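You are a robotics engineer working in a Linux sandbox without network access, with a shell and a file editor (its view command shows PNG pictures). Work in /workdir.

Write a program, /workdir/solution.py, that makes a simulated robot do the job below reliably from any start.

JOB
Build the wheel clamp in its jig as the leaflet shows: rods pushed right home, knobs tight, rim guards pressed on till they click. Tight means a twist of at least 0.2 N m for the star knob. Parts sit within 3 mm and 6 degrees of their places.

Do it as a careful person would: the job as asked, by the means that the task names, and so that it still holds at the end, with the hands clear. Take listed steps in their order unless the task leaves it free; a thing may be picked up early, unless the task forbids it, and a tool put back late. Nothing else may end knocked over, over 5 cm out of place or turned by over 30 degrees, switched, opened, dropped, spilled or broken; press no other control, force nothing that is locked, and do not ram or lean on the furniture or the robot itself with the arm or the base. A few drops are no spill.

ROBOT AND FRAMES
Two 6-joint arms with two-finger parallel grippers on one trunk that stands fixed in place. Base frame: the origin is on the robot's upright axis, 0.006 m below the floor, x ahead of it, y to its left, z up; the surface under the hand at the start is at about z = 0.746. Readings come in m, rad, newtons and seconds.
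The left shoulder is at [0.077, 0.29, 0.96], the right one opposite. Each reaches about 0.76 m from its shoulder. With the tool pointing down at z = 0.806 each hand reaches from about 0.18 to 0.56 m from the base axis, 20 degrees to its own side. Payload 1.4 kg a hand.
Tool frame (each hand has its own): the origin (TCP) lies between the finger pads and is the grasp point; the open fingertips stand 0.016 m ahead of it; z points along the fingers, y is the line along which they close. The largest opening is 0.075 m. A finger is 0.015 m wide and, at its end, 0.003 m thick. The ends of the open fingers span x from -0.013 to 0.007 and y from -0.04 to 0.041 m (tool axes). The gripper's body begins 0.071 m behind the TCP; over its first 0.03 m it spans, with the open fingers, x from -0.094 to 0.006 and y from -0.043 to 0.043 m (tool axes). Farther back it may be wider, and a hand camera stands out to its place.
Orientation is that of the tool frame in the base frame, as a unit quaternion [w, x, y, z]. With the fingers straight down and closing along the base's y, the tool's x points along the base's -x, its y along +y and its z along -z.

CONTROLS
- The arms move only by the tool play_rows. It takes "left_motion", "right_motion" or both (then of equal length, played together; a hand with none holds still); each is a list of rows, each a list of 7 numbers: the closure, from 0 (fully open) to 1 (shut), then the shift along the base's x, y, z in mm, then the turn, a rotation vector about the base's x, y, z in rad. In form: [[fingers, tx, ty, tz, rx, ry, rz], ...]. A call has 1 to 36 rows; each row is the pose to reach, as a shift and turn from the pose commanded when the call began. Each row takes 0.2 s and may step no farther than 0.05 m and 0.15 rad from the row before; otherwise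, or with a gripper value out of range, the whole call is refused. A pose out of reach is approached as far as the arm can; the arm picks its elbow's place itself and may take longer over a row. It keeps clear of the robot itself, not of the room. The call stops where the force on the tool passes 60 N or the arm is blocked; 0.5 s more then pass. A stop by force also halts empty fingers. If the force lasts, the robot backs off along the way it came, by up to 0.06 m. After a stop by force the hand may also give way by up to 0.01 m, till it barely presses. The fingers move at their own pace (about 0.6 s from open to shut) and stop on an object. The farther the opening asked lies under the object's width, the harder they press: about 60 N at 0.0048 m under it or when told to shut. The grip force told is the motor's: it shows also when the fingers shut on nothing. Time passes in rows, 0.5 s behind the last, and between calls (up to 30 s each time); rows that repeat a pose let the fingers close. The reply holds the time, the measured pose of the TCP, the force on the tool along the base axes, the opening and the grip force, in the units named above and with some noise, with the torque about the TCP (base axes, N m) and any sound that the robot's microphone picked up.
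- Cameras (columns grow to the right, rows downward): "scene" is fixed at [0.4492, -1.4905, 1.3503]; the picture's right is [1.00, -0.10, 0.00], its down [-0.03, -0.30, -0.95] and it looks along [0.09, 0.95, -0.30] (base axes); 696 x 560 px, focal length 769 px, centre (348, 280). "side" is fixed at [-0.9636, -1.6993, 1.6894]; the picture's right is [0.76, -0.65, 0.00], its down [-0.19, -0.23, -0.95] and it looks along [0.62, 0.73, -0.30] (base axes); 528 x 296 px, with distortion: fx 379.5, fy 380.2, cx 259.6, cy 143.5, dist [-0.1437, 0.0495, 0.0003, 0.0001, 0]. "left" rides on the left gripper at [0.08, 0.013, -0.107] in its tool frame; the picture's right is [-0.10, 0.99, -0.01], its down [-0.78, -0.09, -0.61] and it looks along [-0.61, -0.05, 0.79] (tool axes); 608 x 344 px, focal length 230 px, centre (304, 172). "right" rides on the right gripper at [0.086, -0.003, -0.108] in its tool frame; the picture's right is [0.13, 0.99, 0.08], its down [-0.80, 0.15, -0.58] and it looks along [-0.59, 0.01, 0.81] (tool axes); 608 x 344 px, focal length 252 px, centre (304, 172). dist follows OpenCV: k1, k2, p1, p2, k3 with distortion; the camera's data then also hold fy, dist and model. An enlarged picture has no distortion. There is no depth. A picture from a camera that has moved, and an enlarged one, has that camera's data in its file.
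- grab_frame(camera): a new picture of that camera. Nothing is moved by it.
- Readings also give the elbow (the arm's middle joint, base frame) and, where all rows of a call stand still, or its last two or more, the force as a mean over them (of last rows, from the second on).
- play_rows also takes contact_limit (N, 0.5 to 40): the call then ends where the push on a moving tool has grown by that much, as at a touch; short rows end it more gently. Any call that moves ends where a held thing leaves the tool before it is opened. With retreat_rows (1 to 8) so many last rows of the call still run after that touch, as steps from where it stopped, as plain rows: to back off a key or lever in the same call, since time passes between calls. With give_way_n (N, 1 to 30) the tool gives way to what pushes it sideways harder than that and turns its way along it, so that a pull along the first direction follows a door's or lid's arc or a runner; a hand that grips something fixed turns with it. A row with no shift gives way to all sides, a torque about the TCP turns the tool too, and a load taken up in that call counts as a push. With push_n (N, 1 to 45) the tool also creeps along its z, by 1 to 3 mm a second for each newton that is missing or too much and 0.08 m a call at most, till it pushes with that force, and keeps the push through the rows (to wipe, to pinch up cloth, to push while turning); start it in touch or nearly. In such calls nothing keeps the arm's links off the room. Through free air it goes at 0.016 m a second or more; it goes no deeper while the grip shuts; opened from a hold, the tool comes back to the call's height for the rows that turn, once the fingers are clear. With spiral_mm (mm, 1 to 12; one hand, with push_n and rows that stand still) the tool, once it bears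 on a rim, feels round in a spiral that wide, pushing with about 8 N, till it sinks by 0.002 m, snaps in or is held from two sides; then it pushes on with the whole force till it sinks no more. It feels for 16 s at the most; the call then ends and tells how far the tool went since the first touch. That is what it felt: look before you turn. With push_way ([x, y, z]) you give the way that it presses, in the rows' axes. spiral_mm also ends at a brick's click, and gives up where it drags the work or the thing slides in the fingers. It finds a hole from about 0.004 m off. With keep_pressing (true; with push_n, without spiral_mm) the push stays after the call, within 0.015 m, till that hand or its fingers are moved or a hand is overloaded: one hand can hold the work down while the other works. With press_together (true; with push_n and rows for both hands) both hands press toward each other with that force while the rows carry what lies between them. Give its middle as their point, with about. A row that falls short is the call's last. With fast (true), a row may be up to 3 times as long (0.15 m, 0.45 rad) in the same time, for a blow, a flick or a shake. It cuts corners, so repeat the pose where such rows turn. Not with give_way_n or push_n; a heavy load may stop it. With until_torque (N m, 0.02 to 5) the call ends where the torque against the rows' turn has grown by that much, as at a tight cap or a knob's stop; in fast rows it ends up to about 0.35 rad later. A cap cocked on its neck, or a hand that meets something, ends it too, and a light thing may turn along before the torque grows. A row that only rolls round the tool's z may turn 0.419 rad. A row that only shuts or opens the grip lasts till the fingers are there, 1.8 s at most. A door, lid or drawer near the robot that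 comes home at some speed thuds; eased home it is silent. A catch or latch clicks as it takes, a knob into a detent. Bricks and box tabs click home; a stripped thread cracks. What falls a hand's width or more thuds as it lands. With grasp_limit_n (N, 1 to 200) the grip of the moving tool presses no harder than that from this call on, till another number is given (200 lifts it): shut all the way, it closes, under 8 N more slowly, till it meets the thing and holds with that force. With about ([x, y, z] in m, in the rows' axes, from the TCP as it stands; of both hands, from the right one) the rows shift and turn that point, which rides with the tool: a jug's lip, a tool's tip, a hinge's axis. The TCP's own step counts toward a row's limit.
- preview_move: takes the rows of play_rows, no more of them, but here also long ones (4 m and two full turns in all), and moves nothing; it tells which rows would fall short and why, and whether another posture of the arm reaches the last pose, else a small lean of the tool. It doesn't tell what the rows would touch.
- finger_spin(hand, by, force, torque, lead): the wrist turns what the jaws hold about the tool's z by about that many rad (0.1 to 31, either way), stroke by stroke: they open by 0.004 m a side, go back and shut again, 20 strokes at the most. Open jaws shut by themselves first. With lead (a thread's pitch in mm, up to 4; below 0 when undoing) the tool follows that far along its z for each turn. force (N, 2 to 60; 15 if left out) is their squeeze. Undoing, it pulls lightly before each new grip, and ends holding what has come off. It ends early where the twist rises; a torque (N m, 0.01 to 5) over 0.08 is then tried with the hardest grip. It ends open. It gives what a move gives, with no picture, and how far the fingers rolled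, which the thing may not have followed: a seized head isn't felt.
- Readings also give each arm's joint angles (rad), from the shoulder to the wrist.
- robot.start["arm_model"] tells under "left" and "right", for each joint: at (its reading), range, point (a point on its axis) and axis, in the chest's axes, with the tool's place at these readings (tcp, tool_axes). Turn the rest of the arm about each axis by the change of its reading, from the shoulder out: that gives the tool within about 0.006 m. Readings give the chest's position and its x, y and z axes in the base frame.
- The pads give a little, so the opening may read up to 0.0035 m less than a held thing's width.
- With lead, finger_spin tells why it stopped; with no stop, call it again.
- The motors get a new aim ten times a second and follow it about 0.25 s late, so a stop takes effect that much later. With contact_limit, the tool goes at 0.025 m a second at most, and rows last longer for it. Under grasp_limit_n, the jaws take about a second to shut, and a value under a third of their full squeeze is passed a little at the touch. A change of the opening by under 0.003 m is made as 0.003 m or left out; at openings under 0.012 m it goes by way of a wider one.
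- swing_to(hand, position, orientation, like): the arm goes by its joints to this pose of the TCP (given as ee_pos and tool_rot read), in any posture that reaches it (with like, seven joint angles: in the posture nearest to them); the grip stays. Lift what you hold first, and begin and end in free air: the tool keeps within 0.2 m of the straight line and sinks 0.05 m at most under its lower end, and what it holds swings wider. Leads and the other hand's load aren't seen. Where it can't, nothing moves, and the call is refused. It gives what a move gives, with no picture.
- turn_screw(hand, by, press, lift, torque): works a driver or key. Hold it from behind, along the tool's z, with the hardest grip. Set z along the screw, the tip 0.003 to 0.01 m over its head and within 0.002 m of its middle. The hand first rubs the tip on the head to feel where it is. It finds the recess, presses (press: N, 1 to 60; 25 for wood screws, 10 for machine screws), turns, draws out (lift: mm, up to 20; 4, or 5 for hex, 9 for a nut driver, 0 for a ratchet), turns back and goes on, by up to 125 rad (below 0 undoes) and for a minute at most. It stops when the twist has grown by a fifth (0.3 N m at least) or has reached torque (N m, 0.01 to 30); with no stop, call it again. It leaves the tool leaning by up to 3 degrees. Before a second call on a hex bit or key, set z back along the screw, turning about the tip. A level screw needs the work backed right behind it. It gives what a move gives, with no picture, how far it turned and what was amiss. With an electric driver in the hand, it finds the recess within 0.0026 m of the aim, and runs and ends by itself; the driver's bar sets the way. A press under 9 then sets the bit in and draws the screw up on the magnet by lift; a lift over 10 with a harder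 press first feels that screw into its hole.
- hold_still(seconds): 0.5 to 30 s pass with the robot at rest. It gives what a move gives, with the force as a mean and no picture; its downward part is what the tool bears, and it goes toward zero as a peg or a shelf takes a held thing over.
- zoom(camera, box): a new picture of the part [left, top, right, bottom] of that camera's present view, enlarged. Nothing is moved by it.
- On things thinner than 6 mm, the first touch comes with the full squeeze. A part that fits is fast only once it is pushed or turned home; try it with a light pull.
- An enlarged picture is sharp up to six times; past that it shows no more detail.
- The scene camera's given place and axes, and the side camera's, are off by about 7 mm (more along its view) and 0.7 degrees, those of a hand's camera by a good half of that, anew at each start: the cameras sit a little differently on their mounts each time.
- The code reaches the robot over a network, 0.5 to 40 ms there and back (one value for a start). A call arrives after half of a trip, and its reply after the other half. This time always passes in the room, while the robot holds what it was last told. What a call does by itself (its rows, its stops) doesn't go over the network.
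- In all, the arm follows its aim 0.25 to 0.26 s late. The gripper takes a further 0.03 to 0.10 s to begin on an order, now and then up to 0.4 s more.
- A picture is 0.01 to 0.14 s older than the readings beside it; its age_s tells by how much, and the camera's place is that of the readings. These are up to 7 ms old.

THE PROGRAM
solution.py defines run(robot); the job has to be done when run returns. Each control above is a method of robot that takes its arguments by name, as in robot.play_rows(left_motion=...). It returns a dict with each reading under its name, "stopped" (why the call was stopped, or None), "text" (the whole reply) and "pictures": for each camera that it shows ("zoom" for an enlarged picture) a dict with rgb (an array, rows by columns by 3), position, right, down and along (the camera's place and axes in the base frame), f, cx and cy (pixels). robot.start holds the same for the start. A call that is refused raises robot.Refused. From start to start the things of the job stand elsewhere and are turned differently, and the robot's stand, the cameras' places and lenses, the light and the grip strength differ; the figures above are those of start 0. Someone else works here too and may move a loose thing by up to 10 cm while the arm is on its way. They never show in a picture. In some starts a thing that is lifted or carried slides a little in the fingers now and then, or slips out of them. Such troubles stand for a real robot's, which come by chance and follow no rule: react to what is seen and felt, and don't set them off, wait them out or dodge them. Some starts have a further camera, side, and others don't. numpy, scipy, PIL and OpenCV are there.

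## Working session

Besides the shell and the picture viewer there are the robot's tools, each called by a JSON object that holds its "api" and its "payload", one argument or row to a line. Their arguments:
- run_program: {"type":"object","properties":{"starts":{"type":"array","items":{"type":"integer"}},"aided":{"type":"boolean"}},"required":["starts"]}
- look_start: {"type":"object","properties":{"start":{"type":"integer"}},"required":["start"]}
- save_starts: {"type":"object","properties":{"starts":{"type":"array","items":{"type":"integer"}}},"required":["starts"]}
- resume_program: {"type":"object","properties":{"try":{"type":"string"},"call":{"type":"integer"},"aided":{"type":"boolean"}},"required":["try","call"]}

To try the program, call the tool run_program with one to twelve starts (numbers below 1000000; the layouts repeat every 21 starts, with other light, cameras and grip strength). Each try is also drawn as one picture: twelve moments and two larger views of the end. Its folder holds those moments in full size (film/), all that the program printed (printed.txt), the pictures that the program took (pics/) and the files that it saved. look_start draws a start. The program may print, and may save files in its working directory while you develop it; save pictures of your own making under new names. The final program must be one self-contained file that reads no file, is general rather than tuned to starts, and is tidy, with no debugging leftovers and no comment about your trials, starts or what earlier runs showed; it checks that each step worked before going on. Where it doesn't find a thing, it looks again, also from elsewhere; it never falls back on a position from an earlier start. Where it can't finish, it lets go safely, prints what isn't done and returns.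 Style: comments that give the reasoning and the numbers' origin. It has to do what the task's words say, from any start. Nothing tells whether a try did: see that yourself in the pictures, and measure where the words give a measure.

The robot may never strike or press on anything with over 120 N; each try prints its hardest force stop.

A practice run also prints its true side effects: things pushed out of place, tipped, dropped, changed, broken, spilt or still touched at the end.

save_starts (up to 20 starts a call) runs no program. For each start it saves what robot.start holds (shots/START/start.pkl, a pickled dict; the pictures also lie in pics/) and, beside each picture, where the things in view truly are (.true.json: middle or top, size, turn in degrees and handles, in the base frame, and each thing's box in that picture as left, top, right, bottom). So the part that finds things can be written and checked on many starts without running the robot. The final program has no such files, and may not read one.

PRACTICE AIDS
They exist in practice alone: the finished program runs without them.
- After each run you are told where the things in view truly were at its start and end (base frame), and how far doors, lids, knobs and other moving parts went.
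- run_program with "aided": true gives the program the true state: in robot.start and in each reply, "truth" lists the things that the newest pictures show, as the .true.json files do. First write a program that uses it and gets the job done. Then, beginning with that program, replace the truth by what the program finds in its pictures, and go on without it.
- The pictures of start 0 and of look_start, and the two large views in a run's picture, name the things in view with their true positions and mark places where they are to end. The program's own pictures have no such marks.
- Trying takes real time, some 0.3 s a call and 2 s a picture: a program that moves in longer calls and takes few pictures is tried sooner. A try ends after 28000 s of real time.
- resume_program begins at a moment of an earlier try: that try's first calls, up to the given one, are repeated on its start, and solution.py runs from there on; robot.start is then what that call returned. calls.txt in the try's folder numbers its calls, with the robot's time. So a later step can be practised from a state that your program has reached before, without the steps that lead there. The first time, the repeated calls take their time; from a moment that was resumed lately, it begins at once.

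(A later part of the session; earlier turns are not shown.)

{"api": "run_program", "payload": {
  "starts": [8,9,10,11,12,13,14,18],
  "aided": true
}}

```text
start 8: the program ran to its end; ended at 1214 s after 780 calls; force stops 0; side effects: none; picture: runs/036_start8/film.png
truly, at the start (base frame, m): end bracket middle [0.666, 0.368, 0.754], turned 148.0 degrees; head carriage middle [0.426, 0.538, 0.761], turned 78.0 degrees; sliding bracket middle [0.459, 0.358, 0.761], turned -74.0 degrees; guide rod middle [0.3, 0.119, 0.759], turned -2.0 degrees; guide rod middle [0.36, 0.113, 0.754], turned -93.0 degrees; clamp claw middle [0.245, -0.399, 0.771], turned 123.0 degrees; clamp claw middle [0.259, 0.123, 0.771], turned -54.0 degrees; clamp claw middle [0.561, -0.174, 0.771], turned -171.0 degrees; clamp claw middle [0.431, -0.338, 0.771], turned 68.0 degrees; star knob middle [0.576, -0.123, 0.754], turned -168.0 degrees; rim guard middle [0.271, -0.082, 0.748], turned 161.0 degrees; rim guard middle [0.257, -0.213, 0.748], turned -22.0 degrees; rim guard middle [0.241, -0.257, 0.748], turned 35.0 degrees; rim guard middle [0.256, -0.344, 0.748], turned -17.0 degrees
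truly, at the end (base frame, m): end bracket middle [0.495, 0.246, 0.787], turned -92.0 degrees; head carriage middle [0.491, 0.12, 0.794], turned 88.0 degrees; sliding bracket middle [0.488, -0.006, 0.794], turned -92.0 degrees; guide rod middle [0.452, 0.098, 0.786], turned -2.0 degrees; guide rod middle [0.529, 0.094, 0.786], turned -2.0 degrees; clamp claw middle [0.245, -0.399, 0.771], turned 123.0 degrees; clamp claw middle [0.259, 0.123, 0.771], turned -54.0 degrees; clamp claw middle [0.561, -0.174, 0.771], turned -171.0 degrees; clamp claw middle [0.312, -0.418, 0.771], turned 52.0 degrees; star knob middle [0.639, 0.018, 0.755], turned 108.0 degrees; star knob middle [0.491, 0.12, 0.817], turned -113.0 degrees; rim guard middle [0.257, -0.213, 0.748], turned -22.0 degrees; rim guard middle [0.241, -0.257, 0.748], turned 35.0 degrees; rim guard middle [0.256, -0.344, 0.748], turned -17.0 degrees

start 9: the program ran to its end; ended at 1435 s after 903 calls; force stops 0; side effects: none; picture: runs/036_start9/film.png
truly, at the start (base frame, m): end bracket middle [0.624, 0.384, 0.757], turned 62.0 degrees; head carriage middle [0.375, 0.269, 0.764], turned -45.0 degrees; sliding bracket middle [0.658, 0.209, 0.764], turned -167.0 degrees; guide rod middle [0.315, -0.003, 0.748], turned 180.0 degrees; guide rod middle [0.394, 0.004, 0.762], turned -180.0 degrees; clamp claw middle [0.629, -0.297, 0.773], turned -30.0 degrees; clamp claw middle [0.468, -0.34, 0.773], turned 4.0 degrees; clamp claw middle [0.478, -0.209, 0.773], turned 84.0 degrees; clamp claw middle [0.462, -0.395, 0.773], turned 66.0 degrees; star knob middle [0.679, -0.206, 0.757], turned -110.0 degrees; star knob middle [0.532, -0.257, 0.757], turned -139.0 degrees; rim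 guard middle [0.426, -0.212, 0.751], turned -86.0 degrees; rim guard middle [0.352, -0.373, 0.758], turned 72.0 degrees; rim guard middle [0.317, -0.46, 0.751], turned -79.0 degrees; rim guard middle [0.46, -0.544, 0.751], turned -19.0 degrees
truly, at the end (base frame, m): end bracket middle [0.537, 0.137, 0.79], turned -90.0 degrees; head carriage middle [0.538, 0.009, 0.797], turned -90.0 degrees; sliding bracket middle [0.538, -0.116, 0.797], turned -90.0 degrees; guide rod middle [0.499, -0.012, 0.789], turned -180.0 degrees; guide rod middle [0.576, -0.012, 0.789], turned 0.0 degrees; clamp claw middle [0.629, -0.297, 0.773], turned -30.0 degrees; clamp claw middle [0.468, -0.34, 0.773], turned 4.0 degrees; clamp claw middle [0.354, -0.17, 0.773], turned 78.0 degrees; clamp claw middle [0.462, -0.395, 0.773], turned 66.0 degrees; star knob middle [0.679, -0.206, 0.757], turned -110.0 degrees; star knob middle [0.538, 0.009, 0.827], turned -120.0 degrees; rim guard middle [0.426, -0.212, 0.751], turned -86.0 degrees; rim guard middle [0.352, -0.373, 0.758], turned 72.0 degrees; rim guard middle [0.317, -0.46, 0.751], turned -79.0 degrees; rim guard middle [0.46, -0.544, 0.751], turned -19.0 degrees

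start 10: the program ran to its end; ended at 626 s after 426 calls; force stops 0; side effects: none; picture: runs/036_start10/film.png
truly, at the start (base frame, m): end bracket middle [0.38, 0.405, 0.755], turned -12.0 degrees; head carriage middle [0.293, 0.28, 0.761], turned -172.0 degrees; sliding bracket middle [0.592, 0.355, 0.761], turned 106.0 degrees; guide rod middle [0.259, 0.016, 0.759], turned 175.0 degrees; guide rod middle [0.347, -0.029, 0.746], turned 175.0 degrees; clamp claw middle [0.486, -0.345, 0.771], turned -160.0 degrees; clamp claw middle [0.589, -0.344, 0.771], turned 135.0 degrees; clamp claw middle [0.389, -0.475, 0.771], turned -144.0 degrees; clamp claw middle [0.423, -0.242, 0.771], turned 27.0 degrees; star knob middle [0.495, -0.278, 0.754], turned -57.0 degrees; star knob middle [0.423, -0.37, 0.754], turned 22.0 degrees; rim guard middle [0.239, -0.175, 0.748], turned -142.0 degrees; rim guard middle [0.251, -0.239, 0.758], turned -108.0 degrees; rim guard middle [0.188, -0.281, 0.748], turned -109.0 degrees; rim guard middle [0.222, -0.451, 0.75], turned -81.0 degrees; leaflet middle [0.685, 0.032, 0.872], turned -82.0 degrees
truly, at the end (base frame, m): end bracket middle [0.46, 0.15, 0.787], turned -94.0 degrees; head carriage middle [0.311, 0.354, 0.761], turned -173.0 degrees; sliding bracket middle [0.592, 0.355, 0.761], turned 106.0 degrees; guide rod middle [0.259, 0.016, 0.759], turned 175.0 degrees; guide rod middle [0.347, -0.029, 0.746], turned 175.0 degrees; clamp claw middle [0.486, -0.345, 0.771], turned -160.0 degrees; clamp claw middle [0.589, -0.344, 0.771], turned 135.0 degrees; clamp claw middle [0.389, -0.475, 0.771], turned -144.0 degrees; clamp claw middle [0.423, -0.242, 0.771], turned 27.0 degrees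; star knob middle [0.495, -0.278, 0.754], turned -57.0 degrees; star knob middle [0.423, -0.37, 0.754], turned 22.0 degrees; rim guard middle [0.239, -0.175, 0.748], turned -142.0 degrees; rim guard middle [0.251, -0.239, 0.758], turned -108.0 degrees; rim guard middle [0.188, -0.281, 0.748], turned -109.0 degrees; rim guard middle [0.222, -0.451, 0.75], turned -81.0 degrees

start 11: the program ran to its end; ended at 1406 s after 902 calls; force stops 0; side effects: none; picture: runs/036_start11/film.png
truly, at the start (base frame, m): end bracket middle [0.734, 0.126, 0.757], turned 102.0 degrees; head carriage middle [0.46, 0.256, 0.764], turned -33.0 degrees; sliding bracket middle [0.736, 0.271, 0.764], turned -108.0 degrees; guide rod middle [0.351, -0.042, 0.748], turned -4.0 degrees; guide rod middle [0.428, -0.056, 0.762], turned -5.0 degrees; clamp claw middle [0.432, -0.281, 0.773], turned -167.0 degrees; clamp claw middle [0.463, -0.092, 0.773], turned 165.0 degrees; clamp claw middle [0.5, -0.329, 0.773], turned 21.0 degrees; clamp claw middle [0.364, -0.249, 0.773], turned -175.0 degrees; star knob middle [0.597, -0.385, 0.757], turned 7.0 degrees; star knob middle [0.547, -0.558, 0.757], turned -85.0 degrees; rim guard middle [0.336, -0.291, 0.751], turned 119.0 degrees; rim guard middle [0.367, -0.413, 0.759], turned 111.0 degrees; rim guard middle [0.36, -0.476, 0.759], turned -157.0 degrees; rim guard middle [0.316, -0.56, 0.751], turned 155.0 degrees
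truly, at the end (base frame, m): end bracket middle [0.583, 0.06, 0.789], turned -95.0 degrees; head carriage middle [0.571, -0.065, 0.796], turned -96.0 degrees; sliding bracket middle [0.56, -0.187, 0.796], turned -95.0 degrees; guide rod middle [0.531, -0.082, 0.789], turned 175.0 degrees; guide rod middle [0.607, -0.089, 0.789], turned -6.0 degrees; clamp claw middle [0.432, -0.281, 0.773], turned -167.0 degrees; clamp claw middle [0.463, -0.092, 0.773], turned 165.0 degrees; clamp claw middle [0.427, -0.22, 0.773], turned 35.0 degrees; clamp claw middle [0.364, -0.249, 0.773], turned -175.0 degrees; star knob middle [0.571, -0.065, 0.82], turned 4.0 degrees; star knob middle [0.547, -0.558, 0.757], turned -85.0 degrees; rim guard middle [0.336, -0.291, 0.751], turned 119.0 degrees; rim guard middle [0.367, -0.413, 0.759], turned 111.0 degrees; rim guard middle [0.474, -0.02, 0.751], turned 84.0 degrees; rim guard middle [0.316, -0.56, 0.751], turned 155.0 degrees

start 12: the program ran to its end; ended at 2714 s after 2081 calls; force stops 0; side effects: none; picture: runs/036_start12/film.png
truly, at the start (base frame, m): end bracket middle [0.345, 0.506, 0.746], turned -114.0 degrees; head carriage middle [0.242, 0.305, 0.753], turned -21.0 degrees; sliding bracket middle [0.443, 0.295, 0.753], turned -112.0 degrees; guide rod middle [0.26, 0.036, 0.751], turned 7.0 degrees; guide rod middle [0.308, 0.041, 0.751], turned 7.0 degrees; clamp claw middle [0.475, -0.341, 0.763], turned 96.0 degrees; clamp claw middle [0.497, -0.144, 0.763], turned 16.0 degrees; clamp claw middle [0.533, -0.313, 0.763], turned 29.0 degrees; clamp claw middle [0.427, -0.407, 0.763], turned 1.0 degrees; star knob middle [0.594, -0.286, 0.746], turned -27.0 degrees; star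 knob middle [0.727, -0.286, 0.746], turned -81.0 degrees; rim guard middle [0.381, -0.165, 0.74], turned -106.0 degrees; rim guard middle [0.3, -0.349, 0.75], turned -101.0 degrees; rim guard middle [0.268, -0.329, 0.74], turned -148.0 degrees; rim guard middle [0.352, -0.515, 0.74], turned 73.0 degrees; leaflet middle [0.729, 0.042, 0.863], turned -82.0 degrees
truly, at the end (base frame, m): end bracket middle [0.417, 0.186, 0.782], turned -83.0 degrees; head carriage middle [0.437, 0.061, 0.789], turned -83.0 degrees; sliding bracket middle [0.456, -0.063, 0.789], turned -83.0 degrees; guide rod middle [0.402, 0.033, 0.784], turned -173.0 degrees; guide rod middle [0.478, 0.044, 0.779], turned -171.0 degrees; clamp claw middle [0.493, 0.193, 0.805], turned 119.0 degrees; clamp claw middle [0.401, 0.281, 0.763], turned 15.0 degrees; clamp claw middle [0.601, -0.116, 0.763], turned 44.0 degrees; clamp claw middle [0.427, -0.407, 0.763], turned 1.0 degrees; star knob middle [0.438, 0.061, 0.812], turned 133.0 degrees; star knob middle [0.458, -0.063, 0.812], turned 154.0 degrees; rim guard middle [0.381, -0.165, 0.74], turned -106.0 degrees; rim guard middle [0.3, -0.349, 0.75], turned -101.0 degrees; rim guard middle [0.268, -0.329, 0.74], turned -148.0 degrees; rim guard middle [0.352, -0.515, 0.74], turned 73.0 degrees

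start 13: the program ran to its end; ended at 907 s after 644 calls; force stops 0; side effects: none; picture: runs/036_start13/film.png
truly, at the start (base frame, m): end bracket middle [0.521, 0.319, 0.756], turned 36.0 degrees; head carriage middle [0.32, 0.354, 0.763], turned 36.0 degrees; sliding bracket middle [0.354, 0.492, 0.763], turned 62.0 degrees; guide rod middle [0.213, 0.057, 0.748], turned 2.0 degrees; guide rod middle [0.327, -0.015, 0.748], turned -5.0 degrees; clamp claw middle [0.357, -0.242, 0.772], turned -123.0 degrees; clamp claw middle [0.572, 0.014, 0.772], turned -96.0 degrees; clamp claw middle [0.41, -0.197, 0.772], turned 11.0 degrees; clamp claw middle [0.422, -0.306, 0.772], turned -64.0 degrees; star knob middle [0.507, -0.132, 0.756], turned 17.0 degrees; star knob middle [0.524, -0.21, 0.756], turned -17.0 degrees; rim guard middle [0.276, -0.155, 0.75], turned 26.0 degrees; rim guard middle [0.252, -0.253, 0.759], turned -107.0 degrees; rim guard middle [0.237, -0.364, 0.758], turned 168.0 degrees; rim guard middle [0.286, -0.478, 0.75], turned 40.0 degrees
truly, at the end (base frame, m): end bracket middle [0.521, 0.319, 0.756], turned 36.0 degrees; head carriage middle [0.32, 0.354, 0.763], turned 36.0 degrees; sliding bracket middle [0.354, 0.492, 0.763], turned 62.0 degrees; guide rod middle [0.213, 0.057, 0.748], turned 2.0 degrees; guide rod middle [0.327, -0.015, 0.748], turned -5.0 degrees; clamp claw middle [0.357, -0.242, 0.772], turned -123.0 degrees; clamp claw middle [0.572, 0.014, 0.772], turned -96.0 degrees; clamp claw middle [0.41, -0.197, 0.772], turned 11.0 degrees; clamp claw middle [0.422, -0.306, 0.772], turned -64.0 degrees; star knob middle [0.507, -0.132, 0.756], turned 17.0 degrees; star knob middle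 [0.524, -0.21, 0.756], turned -17.0 degrees; rim guard middle [0.276, -0.155, 0.75], turned 26.0 degrees; rim guard middle [0.252, -0.253, 0.759], turned -107.0 degrees; rim guard middle [0.237, -0.364, 0.758], turned 168.0 degrees; rim guard middle [0.286, -0.478, 0.75], turned 40.0 degrees

start 14: the program ran to its end; ended at 779 s after 466 calls; force stops 0; side effects: none; picture: runs/036_start14/film.png
truly, at the start (base frame, m): end bracket middle [0.527, 0.324, 0.751], turned -23.0 degrees; head carriage middle [0.314, 0.227, 0.758], turned -77.0 degrees; sliding bracket middle [0.412, 0.396, 0.758], turned 24.0 degrees; guide rod middle [0.238, 0.002, 0.743], turned 1.0 degrees; guide rod middle [0.352, -0.012, 0.743], turned -2.0 degrees; clamp claw middle [0.597, -0.341, 0.767], turned 52.0 degrees; clamp claw middle [0.637, -0.288, 0.767], turned 19.0 degrees; clamp claw middle [0.437, -0.212, 0.767], turned 59.0 degrees; clamp claw middle [0.517, -0.313, 0.767], turned -64.0 degrees; star knob middle [0.3, -0.438, 0.758], turned -140.0 degrees; star knob middle [0.448, -0.386, 0.751], turned 170.0 degrees; rim guard middle [0.284, -0.155, 0.745], turned -131.0 degrees; rim guard middle [0.245, -0.258, 0.745], turned 7.0 degrees; rim guard middle [0.367, -0.194, 0.745], turned -106.0 degrees; rim guard middle [0.4, -0.555, 0.745], turned -117.0 degrees
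truly, at the end (base frame, m): end bracket middle [0.527, 0.324, 0.751], turned -23.0 degrees; head carriage middle [0.314, 0.227, 0.758], turned -77.0 degrees; sliding bracket middle [0.412, 0.396, 0.758], turned 24.0 degrees; guide rod middle [0.238, 0.002, 0.743], turned 1.0 degrees; guide rod middle [0.352, -0.012, 0.743], turned -2.0 degrees; clamp claw middle [0.597, -0.341, 0.767], turned 52.0 degrees; clamp claw middle [0.637, -0.288, 0.767], turned 19.0 degrees; clamp claw middle [0.437, -0.212, 0.767], turned 59.0 degrees; clamp claw middle [0.517, -0.313, 0.767], turned -64.0 degrees; star knob middle [0.3, -0.438, 0.758], turned -140.0 degrees; star knob middle [0.448, -0.386, 0.751], turned 170.0 degrees; rim guard middle [0.284, -0.155, 0.745], turned -131.0 degrees; rim guard middle [0.245, -0.258, 0.745], turned 7.0 degrees; rim guard middle [0.367, -0.194, 0.745], turned -106.0 degrees; rim guard middle [0.4, -0.555, 0.745], turned -117.0 degrees

start 18: the program ran to its end; ended at 2288 s after 1387 calls; force stops 0; side effects: none; picture: runs/036_start18/film.png
truly, at the start (base frame, m): end bracket middle [0.443, 0.393, 0.75], turned 95.0 degrees; head carriage middle [0.513, 0.478, 0.757], turned -76.0 degrees; sliding bracket middle [0.346, 0.637, 0.757], turned -108.0 degrees; guide rod middle [0.315, 0.187, 0.755], turned -174.0 degrees; guide rod middle [0.363, 0.192, 0.755], turned -174.0 degrees; clamp claw middle [0.566, -0.223, 0.766], turned 54.0 degrees; clamp claw middle [0.593, -0.023, 0.766], turned 107.0 degrees; clamp claw middle [0.494, -0.163, 0.766], turned 26.0 degrees; clamp claw middle [0.705, -0.102, 0.766], turned 38.0 degrees; star knob middle [0.361, -0.121, 0.757], turned -49.0 degrees;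 star knob middle [0.62, -0.131, 0.749], turned 8.0 degrees; rim guard middle [0.395, 0.004, 0.744], turned 102.0 degrees; rim guard middle [0.631, 0.106, 0.746], turned -106.0 degrees; rim guard middle [0.319, -0.196, 0.744], turned 128.0 degrees; rim guard middle [0.35, -0.238, 0.751], turned -41.0 degrees
truly, at the end (base frame, m): end bracket middle [0.491, 0.337, 0.783], turned -84.0 degrees; head carriage middle [0.504, 0.212, 0.789], turned -84.0 degrees; sliding bracket middle [0.517, 0.088, 0.789], turned -84.0 degrees; guide rod middle [0.545, 0.194, 0.782], turned 6.0 degrees; guide rod middle [0.496, -0.074, 0.774], turned 97.0 degrees; clamp claw middle [0.565, -0.223, 0.766], turned 54.0 degrees; clamp claw middle [0.336, -0.019, 0.766], turned 122.0 degrees; clamp claw middle [0.37, -0.034, 0.766], turned 7.0 degrees; clamp claw middle [0.705, -0.102, 0.766], turned 38.0 degrees; star knob middle [0.361, -0.121, 0.757], turned -49.0 degrees; star knob middle [0.62, -0.131, 0.749], turned 8.0 degrees; rim guard middle [0.395, 0.004, 0.744], turned 102.0 degrees; rim guard middle [0.629, 0.215, 0.746], turned -90.0 degrees; rim guard middle [0.319, -0.196, 0.744], turned 128.0 degrees; rim guard middle [0.35, -0.238, 0.751], turned -41.0 degrees
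```

```bash
cd /workdir && tools/sm 036 2>&1 | cut -c1-220 | head -120; wc -l src/*
```

```text
== 8: 6/15 done; last ('692', '1067', 'star knob of the head carriage') end ('780', '1214') missed 0 again 0 stir 0 snap 0 thud 0 moves 20
     301 a sliding bracket is gone from its place | 695 a star knob is gone from its place | 715 the left hand has met something | 720 a star knob is gone from its place | 732 a star knob lies where no grip serves | 759 
== 9: 5/15 done; last ('849', '1364', 'near guide rod') end ('903', '1435') missed 0 again 0 stir 0 snap 0 thud 0 moves 16
     374 out of the right arm's reach | 519 the far guide rod does not go into its bores | 551 the right arm did not get there (stopped in row 7 (right hand): the held thing left the tool; the commanded pose is now the m
== 10: 1/15 done; last ('173', '285', 'end bracket') end ('426', '626') missed 0 again 0 stir 0 snap 0 thud 0 moves 2
     175 a head carriage is gone from its place | 180 the left arm did not get there (it fell short) | 242 the right arm did not get there (it fell short)+++
== 11: 5/15 done; last ('557', '838', 'near guide rod') end ('902', '1406') missed 3 again 0 stir 0 snap 0 thud 0 moves 17
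     160 a rim guard is gone from its place+++ | 816 the star knob of the head carriage binds short of its seat+++++
== 12: 7/15 done; last ('1151', '1641', 'star knob of the sliding bracket') end ('2081', '2714') missed 31 again 4 stir 0 snap 0 thud 0 moves 20
     361 a sliding bracket is gone from its place | 1136 the star knob of the sliding bracket binds short of its seat | 1245 a clamp claw sits wrongly | 1399 a clamp claw was not found+ | 1717 the left arm did not get th
== 13: 0/15 done; last ('136', '239', 'stock') end ('644', '907') missed 0 again 0 stir 0 snap 0 thud 0 moves 1
     149 a rim guard is not between the fingers | 155 the right arm did not get there (it fell short)++++++++
== 14: -1/15 done; last None end ('466', '779') missed 0 again 0 stir 0 snap 0 thud 0 moves 0
     290 a guide rod was not found | 464 the right arm did not get there (it fell short)+
== 18: 4/15 done; last ('417', '638', 'far guide rod') end ('1387', '2288') missed 0 again 0 stir 0 snap 0 thud 0 moves 12
     157 a star knob lies where no grip serves+++ | 500 out of the right arm's reach | 695 a guide rod was not found++++
   223 src/10_geom.py
   168 src/20_shapes.py
   182 src/25_kinds.py
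   302 src/30_fit.py
   276 src/40_arm.py
   149 src/50_bench.py
   182 src/60_calibrate.py
   162 src/65_search.py
    90 src/68_locate.py
   113 src/70_survey.py
   249 src/80_plan.py
   261 src/85_handle.py
   300 src/90_build.py
    94 src/95_run.py
  2751 total
```

```bash
cd /workdir && cat src/25_kinds.py src/40_arm.py
```

```text
def facing(towards, tilt):
    """Tool poses whose fingers close level and lean by `tilt` from straight down to a heading."""
    return spin(2, towards) @ spin(1, math.pi - np.asarray(tilt))


def grips(frame, reach, tilts):
    """Tool poses that take a part from above at the origin of `frame`, closing along its y, with
    the lowest corner of the fingers `reach` mm below that point."""
    tip, corners = np.array([1, 0, 10]), np.array([[7, 0, 16], [-3.5, 0, 16]])
    poses = []
    for G in facing(0, np.array(tilts) * DEG):
        down = -G[2, :3]
        pad = tip + down * (((corners - tip) @ down).max() - reach)
        poses.append(frame @ G @ at(*-pad))
    return poses


class Grips:
    """Ways to hold a thing, from groups of (cost, width between the fingers, tool poses in its frame)."""

    def __init__(self, groups, scale=1.0):
        self.poses = np.array([G for _, _, poses in groups for G in poses]).reshape(-1, 4, 4)
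        self.poses[:, :3, 3] *= scale
        self.costs = np.array([cost for cost, _, poses in groups for _ in poses])
        self.widths = np.array([width * scale for _, width, poses in groups for _ in poses])


class Kind:
    """What all things of one name share.
    twins: the turns that leave such a thing looking the same.
    rests: the poses in which it can lie on the plane z = 0, first the one in which it is built in.
    grips: ways to hold it squarely. rough: makeshift ones, to fetch it from a far or tight spot.
    drags: holds that only serve to slide it along the table."""

    def __init__(self, name, shape, scale, twins=np.eye(4)[None], rests=(np.eye(4),), grips=(), rough=(), drags=()):
        self.name, self.shape, self.twins = name, shape.finish(scale), twins
        self.round = len(twins) >= 36
        self.middle = self.shape.bounds.mean(0)
        self.rests = np.array(rests)
        self.part = bool(grips)
        self.grips, self.rough, self.drags = (Grips(groups, scale) for groups in (grips, rough, drags))
        if self.part:
            self.rests[:, 2, 3] = -(self.rests[:, 2, :3] @ self.shape.corners.T).min(1)

    def balls(self, T=np.eye(4)):
        """Points all through the box round the thing, as balls without a radius."""
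        grid = itertools.product(*(np.linspace(a, b, 2 + int((b - a) / 14)) for a, b in self.shape.bounds.T))
        return np.pad(apply(T, list(grid)), ((0, 0), (0, 1)))

    def period(self, rest):
        """Just short of the turn about the upright after which it looks the same, lying so."""
        return next(turn - 1e-6 for turn in np.array([10, 60, 180, 360]) * DEG
                    if np.abs(self.twins - inv(rest) @ spin(2, turn) @ rest).max((1, 2)).min() < 1e-6)


def turns(count):
    return spin(2, np.arange(count) * 2 * math.pi / count)


def round_grips(rest, z, reach, tilts, headings=(0, 180), back=0):
    """Grips on a round part that lies as `rest`, at z along its axis or `back` mm short of it."""
    return [G for turn in headings
            for G in grips(at(z=z) @ inv(rest) @ spin(2, turn * DEG) @ at(-back), reach, tilts)]


TILTS = range(-30, 56, 5)  # past -30 degrees the gripper's body would meet the table, past 55 the camera
UPRIGHT, LYING, UPSIDE_DOWN = spin(1, np.array([0, -90, 180]) * DEG)


def bracket_kind(name, scale):
    width, ways = 2 * HALF_WIDTH[name], turns(2 if name == 'end bracket' else 1)
    square = [(0, width, grips(way @ at(z=21), 11, TILTS[2:])) for way in ways]
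    square += [(1, width, grips(way @ at(-20, 0, 23), 9, TILTS[-4:])) for way in ways]
    # Fingers that shut askew turn the bracket till it lies square between them.
    rough = [(abs(skew) / 4 + abs(x) / 8, width + abs(skew) / 4,
              grips(way @ at(x, 0, 22) @ spin(2, skew * DEG), 10, (20, 40, 48, 55)))
             for way in ways for x in (20, 0, -20, -34) for skew in range(-30, 31, 10)]
    return Kind(name, bracket_shape(name), scale, turns(3 - len(ways)), grips=square, rough=rough)


def rod_kind(scale):
    width, twins = 2 * ROD_RADIUS, np.vstack([turns(36), spin(0, math.pi) @ turns(36)])
    square = [(0, width, round_grips(LYING, 25, 4.6, TILTS[4:15:2]))]
    rough = [(z / 15, width, round_grips(LYING, z, 4.6, TILTS[4::2])) for z in (0, 25, 50)]
    # Beside a plate, only the rod's upper third stands free.
    drags = [(z / 100 + 5 - reach, width, round_grips(LYING, z, reach, TILTS[2::2]))
             for z in range(0, 151, 15) for reach in (4.6, -2)]
    return Kind('guide rod', rod_shape(), scale, twins, [LYING], square, rough, drags)


def knob_kind(scale):
    # Fallen over, it lies on two lobes and its hub, on two lobes alone, or on its head.
    fallen = spin(1, -np.array([63, 90, 180]) * DEG) @ spin(2, 30 * DEG)
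    headings = (0, -15, 15, 30)
    square = [(abs(turn) / 60, 37, round_grips(UPRIGHT, 21, 7, TILTS[::2], [turn])
               + round_grips(UPRIGHT, 22, 5, (50, 53, 56), [turn], 4)) for turn in headings]
    square += [(4, 37, round_grips(rest, 20.5, 7, TILTS[1::2])) for rest in fallen[1:]]
    # With the hand on its side the camera is off the table, so it can lean and reach 50 mm farther,
    # and take the nearest lobe from above and below.
    drags = [(abs(turn) / 30 + (66 - tilt) / 2, 19, [spin(2, turn * DEG) @ at(-14, 0, 20.5) @ facing(0, tilt * DEG)
                                                    @ spin(2, roll * DEG) @ at(-1, 0, -8) for roll in (-90, 90)])
             for turn in headings for tilt in (58, 60, 62, 64)]
    return Kind('star knob', knob_shape(), scale, turns(6), [UPRIGHT, *fallen], square, drags=drags)


def claw_kind(scale):
    fallen = spin(1, -94.5 * DEG)  # on its collar and its shoulder
    square = [(0, 15.6, round_grips(UPRIGHT, 36, 10, TILTS, [0]) + round_grips(UPRIGHT, 45, 7, (55, 58, 61, 64), [0])),
              (4, 15.6, round_grips(fallen, 36, 6.5, TILTS[1::2]))]
    rough = [(abs(skew) / 8, 15.6 + abs(skew) / 4, round_grips(fallen, 36, 5, TILTS[2::4], (skew, skew + 180)))
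             for skew in range(-30, 31, 15)]
    return Kind('clamp claw', claw_shape(), scale, turns(36), [UPRIGHT, fallen], square, rough)


def guard_kind(scale):
    width, middle = 2 * GUARD_RADIUS, GUARD_LENGTH / 2
    square = [(0, width, round_grips(UPRIGHT, 9, 7, TILTS, [0])), (0, width, round_grips(LYING, 8, 6, TILTS)),
              (1, width, round_grips(UPSIDE_DOWN, 7, 7, TILTS, [0])),
              (1, GUARD_LENGTH, round_grips(LYING, middle, 6.5, TILTS, (-90, 90)))]
    rough = [(back, width, round_grips(rest, z, 4, TILTS[2::4], [0], back))
             for rest, z in ((UPRIGHT, 16), (UPSIDE_DOWN, 4)) for back in (0, 3)]
    rough += [(back + 2, width * abs(math.cos(skew * DEG)) + 18 * abs(math.sin(skew * DEG)),
               round_grips(LYING, middle, 4, TILTS[2::4], (skew, -skew), back))
              for skew in range(10, 180, 20) for back in (0, 3)]
    return Kind('rim guard', guard_shape(), scale, turns(36), [UPRIGHT, LYING, UPSIDE_DOWN], square, rough)


def make_kinds(scale):
    stand = Shape()
    stand.block(163, 470, 700, 833)
    kinds = [Kind('jig', jig_shape(), scale), Kind('holder', holder_shape(), scale),
             Kind('rack', rack_shape(), scale, turns(2)), Kind('stand', stand, 1.0),
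             Kind('leaflet', leaflet_shape(), 1.0, rests=[spin(1, 29 * DEG)]),
             *(bracket_kind(name, scale) for name in POCKET_Y),
             rod_kind(scale), knob_kind(scale), claw_kind(scale), guard_kind(scale)]
    return {kind.name: kind for kind in kinds}


class Thing:
    def __init__(self, kind, T, seat=None):
        self.kind, self.T = kind, T
        self.name, self.shape = kind.name, kind.shape
        self.seat = seat  # where it belongs, once it has been built in
        self.origin = None  # where it was last taken from
        self.lost = False

    @property
    def loose(self):
        return self.kind.part and self.seat is None

    @property
    def middle(self):
        return apply(self.T, self.kind.middle)

    @property
    def corners(self):
        return apply(self.T, self.shape.corners)

    @property
    def box(self):
        half = np.abs(self.T[:3, :3]) @ np.ptp(self.shape.bounds, axis=0) / 2
        return self.middle - half, self.middle + half

    @property
    def marks(self):
        """A few points spread over the thing."""
        return self.corners[np.linspace(0, len(self.shape.corners) - 1, 12).astype(int)]

    def distance(self, points, far):
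        """How far points are from the thing, exact up to `far` mm."""
        def outside(p, boxes):
            low, high = boxes.transpose(1, 2, 0)[..., None]
            beyond = np.maximum(low - p[:, None], p[:, None] - high)
            return (np.sqrt((np.maximum(beyond, 0) ** 2).sum(0)) + np.minimum(beyond.max(0), 0)).min(0)

        local = self.T[:3, :3].T @ (points - self.T[:3, 3]).T
        out = outside(local, self.shape.bounds[None])
        near = np.flatnonzero(out < far)
        out[near] = outside(local[:, near].copy(), self.shape.boxes)
        return out


# ---------------------------------------------------------------------------------------------
# The arms. Link lengths and joint ranges are those of robot.start["arm_model"], put into a
# closed form: a turn about the upright, three pitch joints, a sideways joint and a roll.
# ---------------------------------------------------------------------------------------------

ARM_BASE = {'left': (60, 300, 960), 'right': (60, -300, 960)}
SHOULDER, UPPER_ARM, FOREARM, WRIST_LINK, ELBOW_BEND = 20, 264, 252.2, 73.8, 0.2398
TOOL = at(44, 0, 166.6)  # the tool frame, seen from the middle of the wrist
# The elbow is kept a little short of straight, where it could flip over.
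JOINT_LOW = np.array([-1.9, -1.536, ELBOW_BEND + 0.15, -1.536, -1.536, -2.059])
JOINT_HIGH = np.array([1.9, 2.059, 3.054, 1.536, 1.536, 2.059])
WIDEST_GAP = 75
BLOCKED = 25  # N: more than friction alone ever shows
STIFFNESS = np.array([335, 335, 335, 12, 12, 12])  # N m per rad of lag, by the force readings

# How an arm differs from its readings: joint offsets, sag of each joint per N m of its load, a
# twist of its whole working space and a twist of the camera on its bracket. These are the usual
# values and their spreads; the actual ones are measured at each start.
OFFSETS, SAG, SPACE_TWIST, CAMERA_TWIST = (slice(6 * k, 6 * k + 6) for k in range(4))
USUAL_ERRORS = np.r_[np.zeros(6), np.array([0, 0.03, 0.025, 0.35, 0.4, 0]) * DEG, np.zeros(12)]
ERROR_SPREAD = np.r_[np.array([0.7, 0.7, 0.7, 4, 4, 4, 0.01, 0.02, 0.02, 0.2, 0.4, 0.01]) * DEG,
                     15, 15, 15, np.full(3, 0.6 * DEG), 5, 5, 5, np.full(3, 0.4 * DEG)]
SPACE_MIDDLE = np.array([400, 0, -100])
# The twist of the space moves no joint by more than this, so it fades as the elbow straightens.
MOST_TWIST = 0.14


class Trouble(Exception):
    """A step did not work out."""


class Lost(Trouble):
    """A part has to be looked for anew."""

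    def __init__(self, thing, why):
        super().__init__(f'a {thing.name} {why}')
        thing.lost = True


def links(q):
    """The frames of the six joints and of the tool, seen from the arm's base."""
    q = np.moveaxis(np.asarray(q, float), -1, 0)
    steps = (spin(2, q[0]), at(x=SHOULDER) @ spin(1, q[1]),
             at(z=UPPER_ARM) @ spin(1, q[2] - ELBOW_BEND), at(z=FOREARM) @ spin(1, q[3] + ELBOW_BEND),
             at(z=WRIST_LINK) @ spin(0, q[4]), spin(2, q[5]), TOOL)
    return list(itertools.accumulate(steps, np.matmul))


def joints_for(T):
    """Joint angles for tool poses seen from the arm's base; too far gives a straight elbow."""
    wrist = T @ inv(TOOL)
    turn = np.arctan2(wrist[..., 1, 3], wrist[..., 0, 3])
    M = spin(2, -turn) @ wrist
    pitch = np.arctan2(M[..., 0, 2], M[..., 2, 2]) % (2 * math.pi)
    out = M[..., 0, 3] - SHOULDER - WRIST_LINK * np.sin(pitch)
    up = M[..., 2, 3] - WRIST_LINK * np.cos(pitch)
    bend = np.arccos(np.clip((out ** 2 + up ** 2 - UPPER_ARM ** 2 - FOREARM ** 2)
                             / (2 * UPPER_ARM * FOREARM), -1, 1))
    lift = np.arctan2(out, up) - np.arctan2(FOREARM * np.sin(bend), UPPER_ARM + FOREARM * np.cos(bend))
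    return np.stack([turn, lift, bend + ELBOW_BEND, pitch - lift - bend - ELBOW_BEND,
                     -np.arcsin(np.clip(M[..., 1, 2], -1, 1)),
                     np.arctan2(M[..., 1, 0], M[..., 1, 1])], -1)


def in_range(q, margin):
    """Joint angles, brought `margin` inside their limits. An elbow that has to bend for this does
    so in place, so that the hand comes back a little and does not sink."""
    q = q + np.maximum(JOINT_LOW[2] + margin - q[..., 2:3], 0) * [0, -0.5, 1, -0.5, 0, 0]
    return np.clip(q, JOINT_LOW + margin, JOINT_HIGH - margin)


def joint_twists(frames):
    """The tool's twist for a unit turn of each joint, one joint to a row."""
    points = np.stack([frame[..., :3, 3] for frame in frames], -2)
    axes = np.stack([frame[..., :3, k] for frame, k in zip(frames, (2, 1, 1, 1, 0, 2))], -2)
    return np.concatenate([np.cross(axes, points[..., 6:, :] - points[..., :6, :]), axes], -1)


def joint_errors(q, errors, most_twist=MOST_TWIST):
    """By how much the joints truly stand off their readings q."""
    frames = links(q)
    points, jacobian = np.stack([frame[..., :3, 3] for frame in frames], -2), joint_twists(frames)
    # Rough weights (kN) of the links behind each joint, taken at their middles.
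    weights = 9.8e-3 * np.array([[0], [1.4], [1.0], [0.5], [0.4], [0.7]])
    middles = (points[..., :6, :] + points[..., 1:, :]) / 2
    middles[..., 4:, :] = points[..., 4:6, :] + frames[6][..., None, :3, 2] * [[20], [80]]
    behind = np.triu(np.ones((6, 6)))
    moments = behind @ (weights * middles) - behind @ weights * points[..., :6, :]
    loads = (np.cross(moments, -EZ) * jacobian[..., 3:]).sum(-1)
    twist = errors[SPACE_TWIST] + np.zeros_like(loads)
    twist[..., :3] += np.cross(twist[..., 3:], points[..., 6, :] - SPACE_MIDDLE)
    twisted = np.linalg.solve(jacobian.swapaxes(-1, -2) + 1e-6 * np.eye(6), twist[..., None])[..., 0]
    twisted /= np.maximum(np.abs(twisted).max(-1, keepdims=True) / most_twist, 1)
    return errors[OFFSETS] + errors[SAG] * loads + twisted


def camera_pose(picture):
    axes = np.array([picture['right'], picture['down'], picture['along']]).T
    return pose(nearest_rotation(axes), 1000 * np.array(picture['position']))


def eased(count):
    """Fractions of a way for about `count` rows at full pace, with a soft start and end."""
    if count <= 1:
        return np.ones(1)
    paces = np.r_[0.35, 0.7, np.ones(math.ceil(max(count - 2, 0))), 0.65, 0.3]
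    return np.cumsum(paces) / paces.sum()


class Arm:
    """One arm with its gripper and camera. `reading` and `aim` (the commanded pose) are in the
    robot's own terms; all other poses are true ones, with the arm's errors taken out."""

    def __init__(self, robot, side):
        self.robot, self.side = robot, side
        self.base = at(*ARM_BASE[side])
        self.errors = USUAL_ERRORS.copy()
        self.clicked = False
        self.load, self.hold = None, None  # the thing in the fingers, and its pose in the tool frame
        self.take(robot.start)
        self.aim, self.opening = self.reading, self.gap
        self.wide = robot.start['pictures'][side]
        self.told_mount = inv(self.reading) @ camera_pose(self.wide)

    def take(self, reply):
        w, x, y, z = reply[self.side + '_tool_rot']
        self.reading = pose(Rotation.from_quat([x, y, z, w]).as_matrix(),
                            1000 * np.array(reply[self.side + '_ee_pos']))
        self.gap = 1000 * reply[self.side + '_finger_gap']
        self.force = np.array(reply[self.side + '_force'], float)
        self.torque = np.array(reply[self.side + '_ft_torque'], float)
        self.stopped = reply.get('stopped')
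        self.clicked |= any(word in reply.get('text', '') for word in ('click', 'snap'))
        if self.load:
            self.load.T = self.tool @ self.hold

    @property
    def mount(self):
        return inv(nudged(np.eye(4), self.errors[CAMERA_TWIST])) @ self.told_mount

    def posture(self, reading):
        return joints_for(inv(self.base) @ reading)

    @property
    def q(self):
        return self.posture(self.reading)

    @property
    def lag(self):
        return norm((self.aim - self.reading)[:3, 3])

    @property
    def tool(self):
        return self.true_pose(self.reading)

    def true_pose(self, reading, most_twist=MOST_TWIST):
        q = joints_for(inv(self.base) @ reading)
        return self.base @ links(q + joint_errors(q, self.errors, most_twist))[6]

    def joints(self, T, rounds=3):
        """The joint readings at which the tool truly stands at T, and how far (rad) the nearest
        joint then is from its limit: below zero, T is out of reach."""
        true = joints_for(inv(self.base) @ T)
        q = true - self.errors[OFFSETS]
        for _ in range(rounds):
            q = true - joint_errors(q, self.errors)
        slack = np.minimum(q - JOINT_LOW, JOINT_HIGH - q).min(-1)
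        return q, np.minimum(slack, 3 * (true[..., 2] - ELBOW_BEND - 0.05))

    def skeleton(self, q):
        """Points from the elbow to the fingers; no part of the arm is over 65 mm from them."""
        frames = [self.base @ frame for frame in links(q)]
        elbow, bend, wrist = (frame[..., :3, 3] for frame in frames[2:5])
        hand = [frames[6][..., :3, :] @ (x, 0, z, 1) for x, z in ((-50, -90), (70, -115), (-20, -35))]
        return np.stack([*np.linspace(elbow, bend, 5), wrist, *hand], -2)

    def hulls(self):
        """Solids round the whole hand, which the other camera cannot see past."""
        wrist = Hull([circle(50, z, 8) - 44 * EX for z in (-220, -90)])
        camera = Hull(apply(self.mount, [rectangle(16, 16, z) for z in (-28, 2)]))
        return [hull.moved(self.tool, 2) for hull in finger_hulls(self.gap) + [wrist, camera]]

    def play(self, path, trail=math.inf, **options):
        """Play one row for each set of joint readings, in calls so short that no turn in them nears
        180 degrees. After a row that falls short the robot counts from another pose, so rows are
        kept in reach, and an arm that ends over `trail` mm off takes its bearings anew."""
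        closure = float(np.clip(1 - self.opening / WIDEST_GAP, 0, 1))
        aims = self.base @ links(in_range(path, -0.02))[6]
        for first in range(0, len(aims), 30):
            part = aims[first:first + 30]
            rows = [[closure, *twist_to(self.aim, aim).tolist()] for aim in part]
            self.take(self.robot.play_rows(**{self.side + '_motion': rows}, **options))
            self.aim = part[-1]
            if self.stopped or self.lag > trail:
                self.aim = self.reading
                raise Trouble(f'the {self.side} arm did not get there ({self.stopped or "it fell short"})')

    def follow(self, path, pace=1.0):
        """Move through closely spaced joint readings, at `pace` times 28 mm or 0.1 rad a row."""
        aims = self.base @ links(path)[6]
        steps = [twist_to(a, b) for a, b in zip(aims, aims[1:])]
        rows = np.cumsum([0] + [max(norm(s[:3]) / 28, norm(s[3:]) / 0.1, joint / 0.1, 1e-6) / pace
                                for s, joint in zip(steps, np.abs(np.diff(path, axis=0)).max(1))])
        path = np.column_stack([np.interp(eased(rows[-1]) * rows[-1], rows, q) for q in path.T])
        self.play(path, trail=25)

    def shift(self, twist, pace=12.0, about=None):
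        """Move the aim by a shift (3 numbers) or a twist (6), at `pace` mm a row."""
        twist = np.r_[twist, np.zeros(6 - len(twist))]
        count = max(norm(twist[:3]), 150 * norm(twist[3:])) / pace
        pivot = self.aim[:3, 3] + (0 if about is None else about - self.tool[:3, 3])
        self.play(self.posture([shifted(turned(self.aim, t * twist[3:], pivot), t * twist[:3]) for t in eased(count)]))

    def reading_for(self, T):
        q, slack = self.joints(T)
        if np.min(slack) < -0.04:
            raise Trouble(f'out of the {self.side} arm\'s reach')
        return self.base @ links(q)[6]

    def over(self, T, height):
        """The pose so many mm over T, or the nearest one in reach."""
        return self.true_pose(self.base @ links(in_range(self.joints(shifted(T, height * EZ))[0], 0))[6])

    def settle(self, T, within=1.0, rise=1.5, tries=3, point=(0, 0, 0), square=1.2 * DEG):
        """Correct the aim till the tool is at T, and with it a point that rides on it: `within` mm
        sideways and `rise` mm in height. Each move errs anew by some 0.5 mm, so later ones count less."""
        wanted = self.reading_for(T) @ at(*point)
        for attempt in range(tries):
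            miss = twist_to(self.reading @ at(*point), wanted)
            if norm(miss[3:]) < square:
                if norm(miss[:2]) < within and abs(miss[2]) < rise:
                    return
                miss[3:] /= 3
            self.shift(miss * (0.95 if attempt == 0 or norm(miss[:3]) > 3 else 0.65), 6, apply(self.tool, point))
            if norm(self.force) > BLOCKED:
                raise Trouble(f'the {self.side} hand has met something')

    def push(self, T, force, torque=(0, 0, 0), rows=4):
        """Aim so that the tool, if it is held at T, presses with this force and torque. Just
        aiming deeper would not do: the wrist is so soft that it only pushes along the fingers."""
        q = self.joints(T)[0]
        q += joint_twists(links(q)) @ np.r_[np.divide(force, 1000), torque] / STIFFNESS
        first = self.posture(self.aim)
        rows = max(rows, math.ceil(np.abs(q - first).sum() / 0.1))
        self.play(np.linspace(first, q, rows + 1)[1:])

    def set_gap(self, gap, squeeze=200):
        """Open or shut the fingers; they press with at most `squeeze` N."""
        self.opening = min(gap, WIDEST_GAP)
        self.play(self.posture([self.aim]), grasp_limit_n=squeeze)

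    def view(self, picture=None, tool=None):
        """The view that a picture gives, or without one the view to expect from a tool pose."""
        lens = picture or self.wide
        if picture:
            self.reading = camera_pose(picture) @ inv(self.told_mount)
        blockers = [hull.moved(inv(self.mount), 1.2) for hull in finger_hulls(self.gap)]
        view = View(np.asarray(lens['rgb']), lens['f'], lens['cx'], lens['cy'],
                    (self.tool if tool is None else tool) @ self.mount, blockers)
        view.arm, view.reading = self, self.reading
        return view

    def look(self, points=None, margin=8.0):
        """Take a picture, enlarged so that it just holds the points with `margin` mm round them."""
        if points is None:
            return self.view(self.robot.grab_frame(camera=self.side)['pictures'][self.side])
        wide = self.view()
        pixels = np.clip(wide.project(points) + 0.5, 0, wide.size)
        border = margin * wide.f / max(apply(inv(wide.T), points)[:, 2].mean(), 50)
        low, high = pixels.min(0) - border, pixels.max(0) + border
        size = wide.size * np.clip(((high - low) / wide.size).max(), 1 / 6, 1)
        corner = np.clip((low + high - size) / 2, 0, wide.size - size)
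        reply = self.robot.zoom(camera=self.side, box=[*corner.tolist(), *(corner + size).tolist()])
        return self.view(reply['pictures']['zoom'])
```

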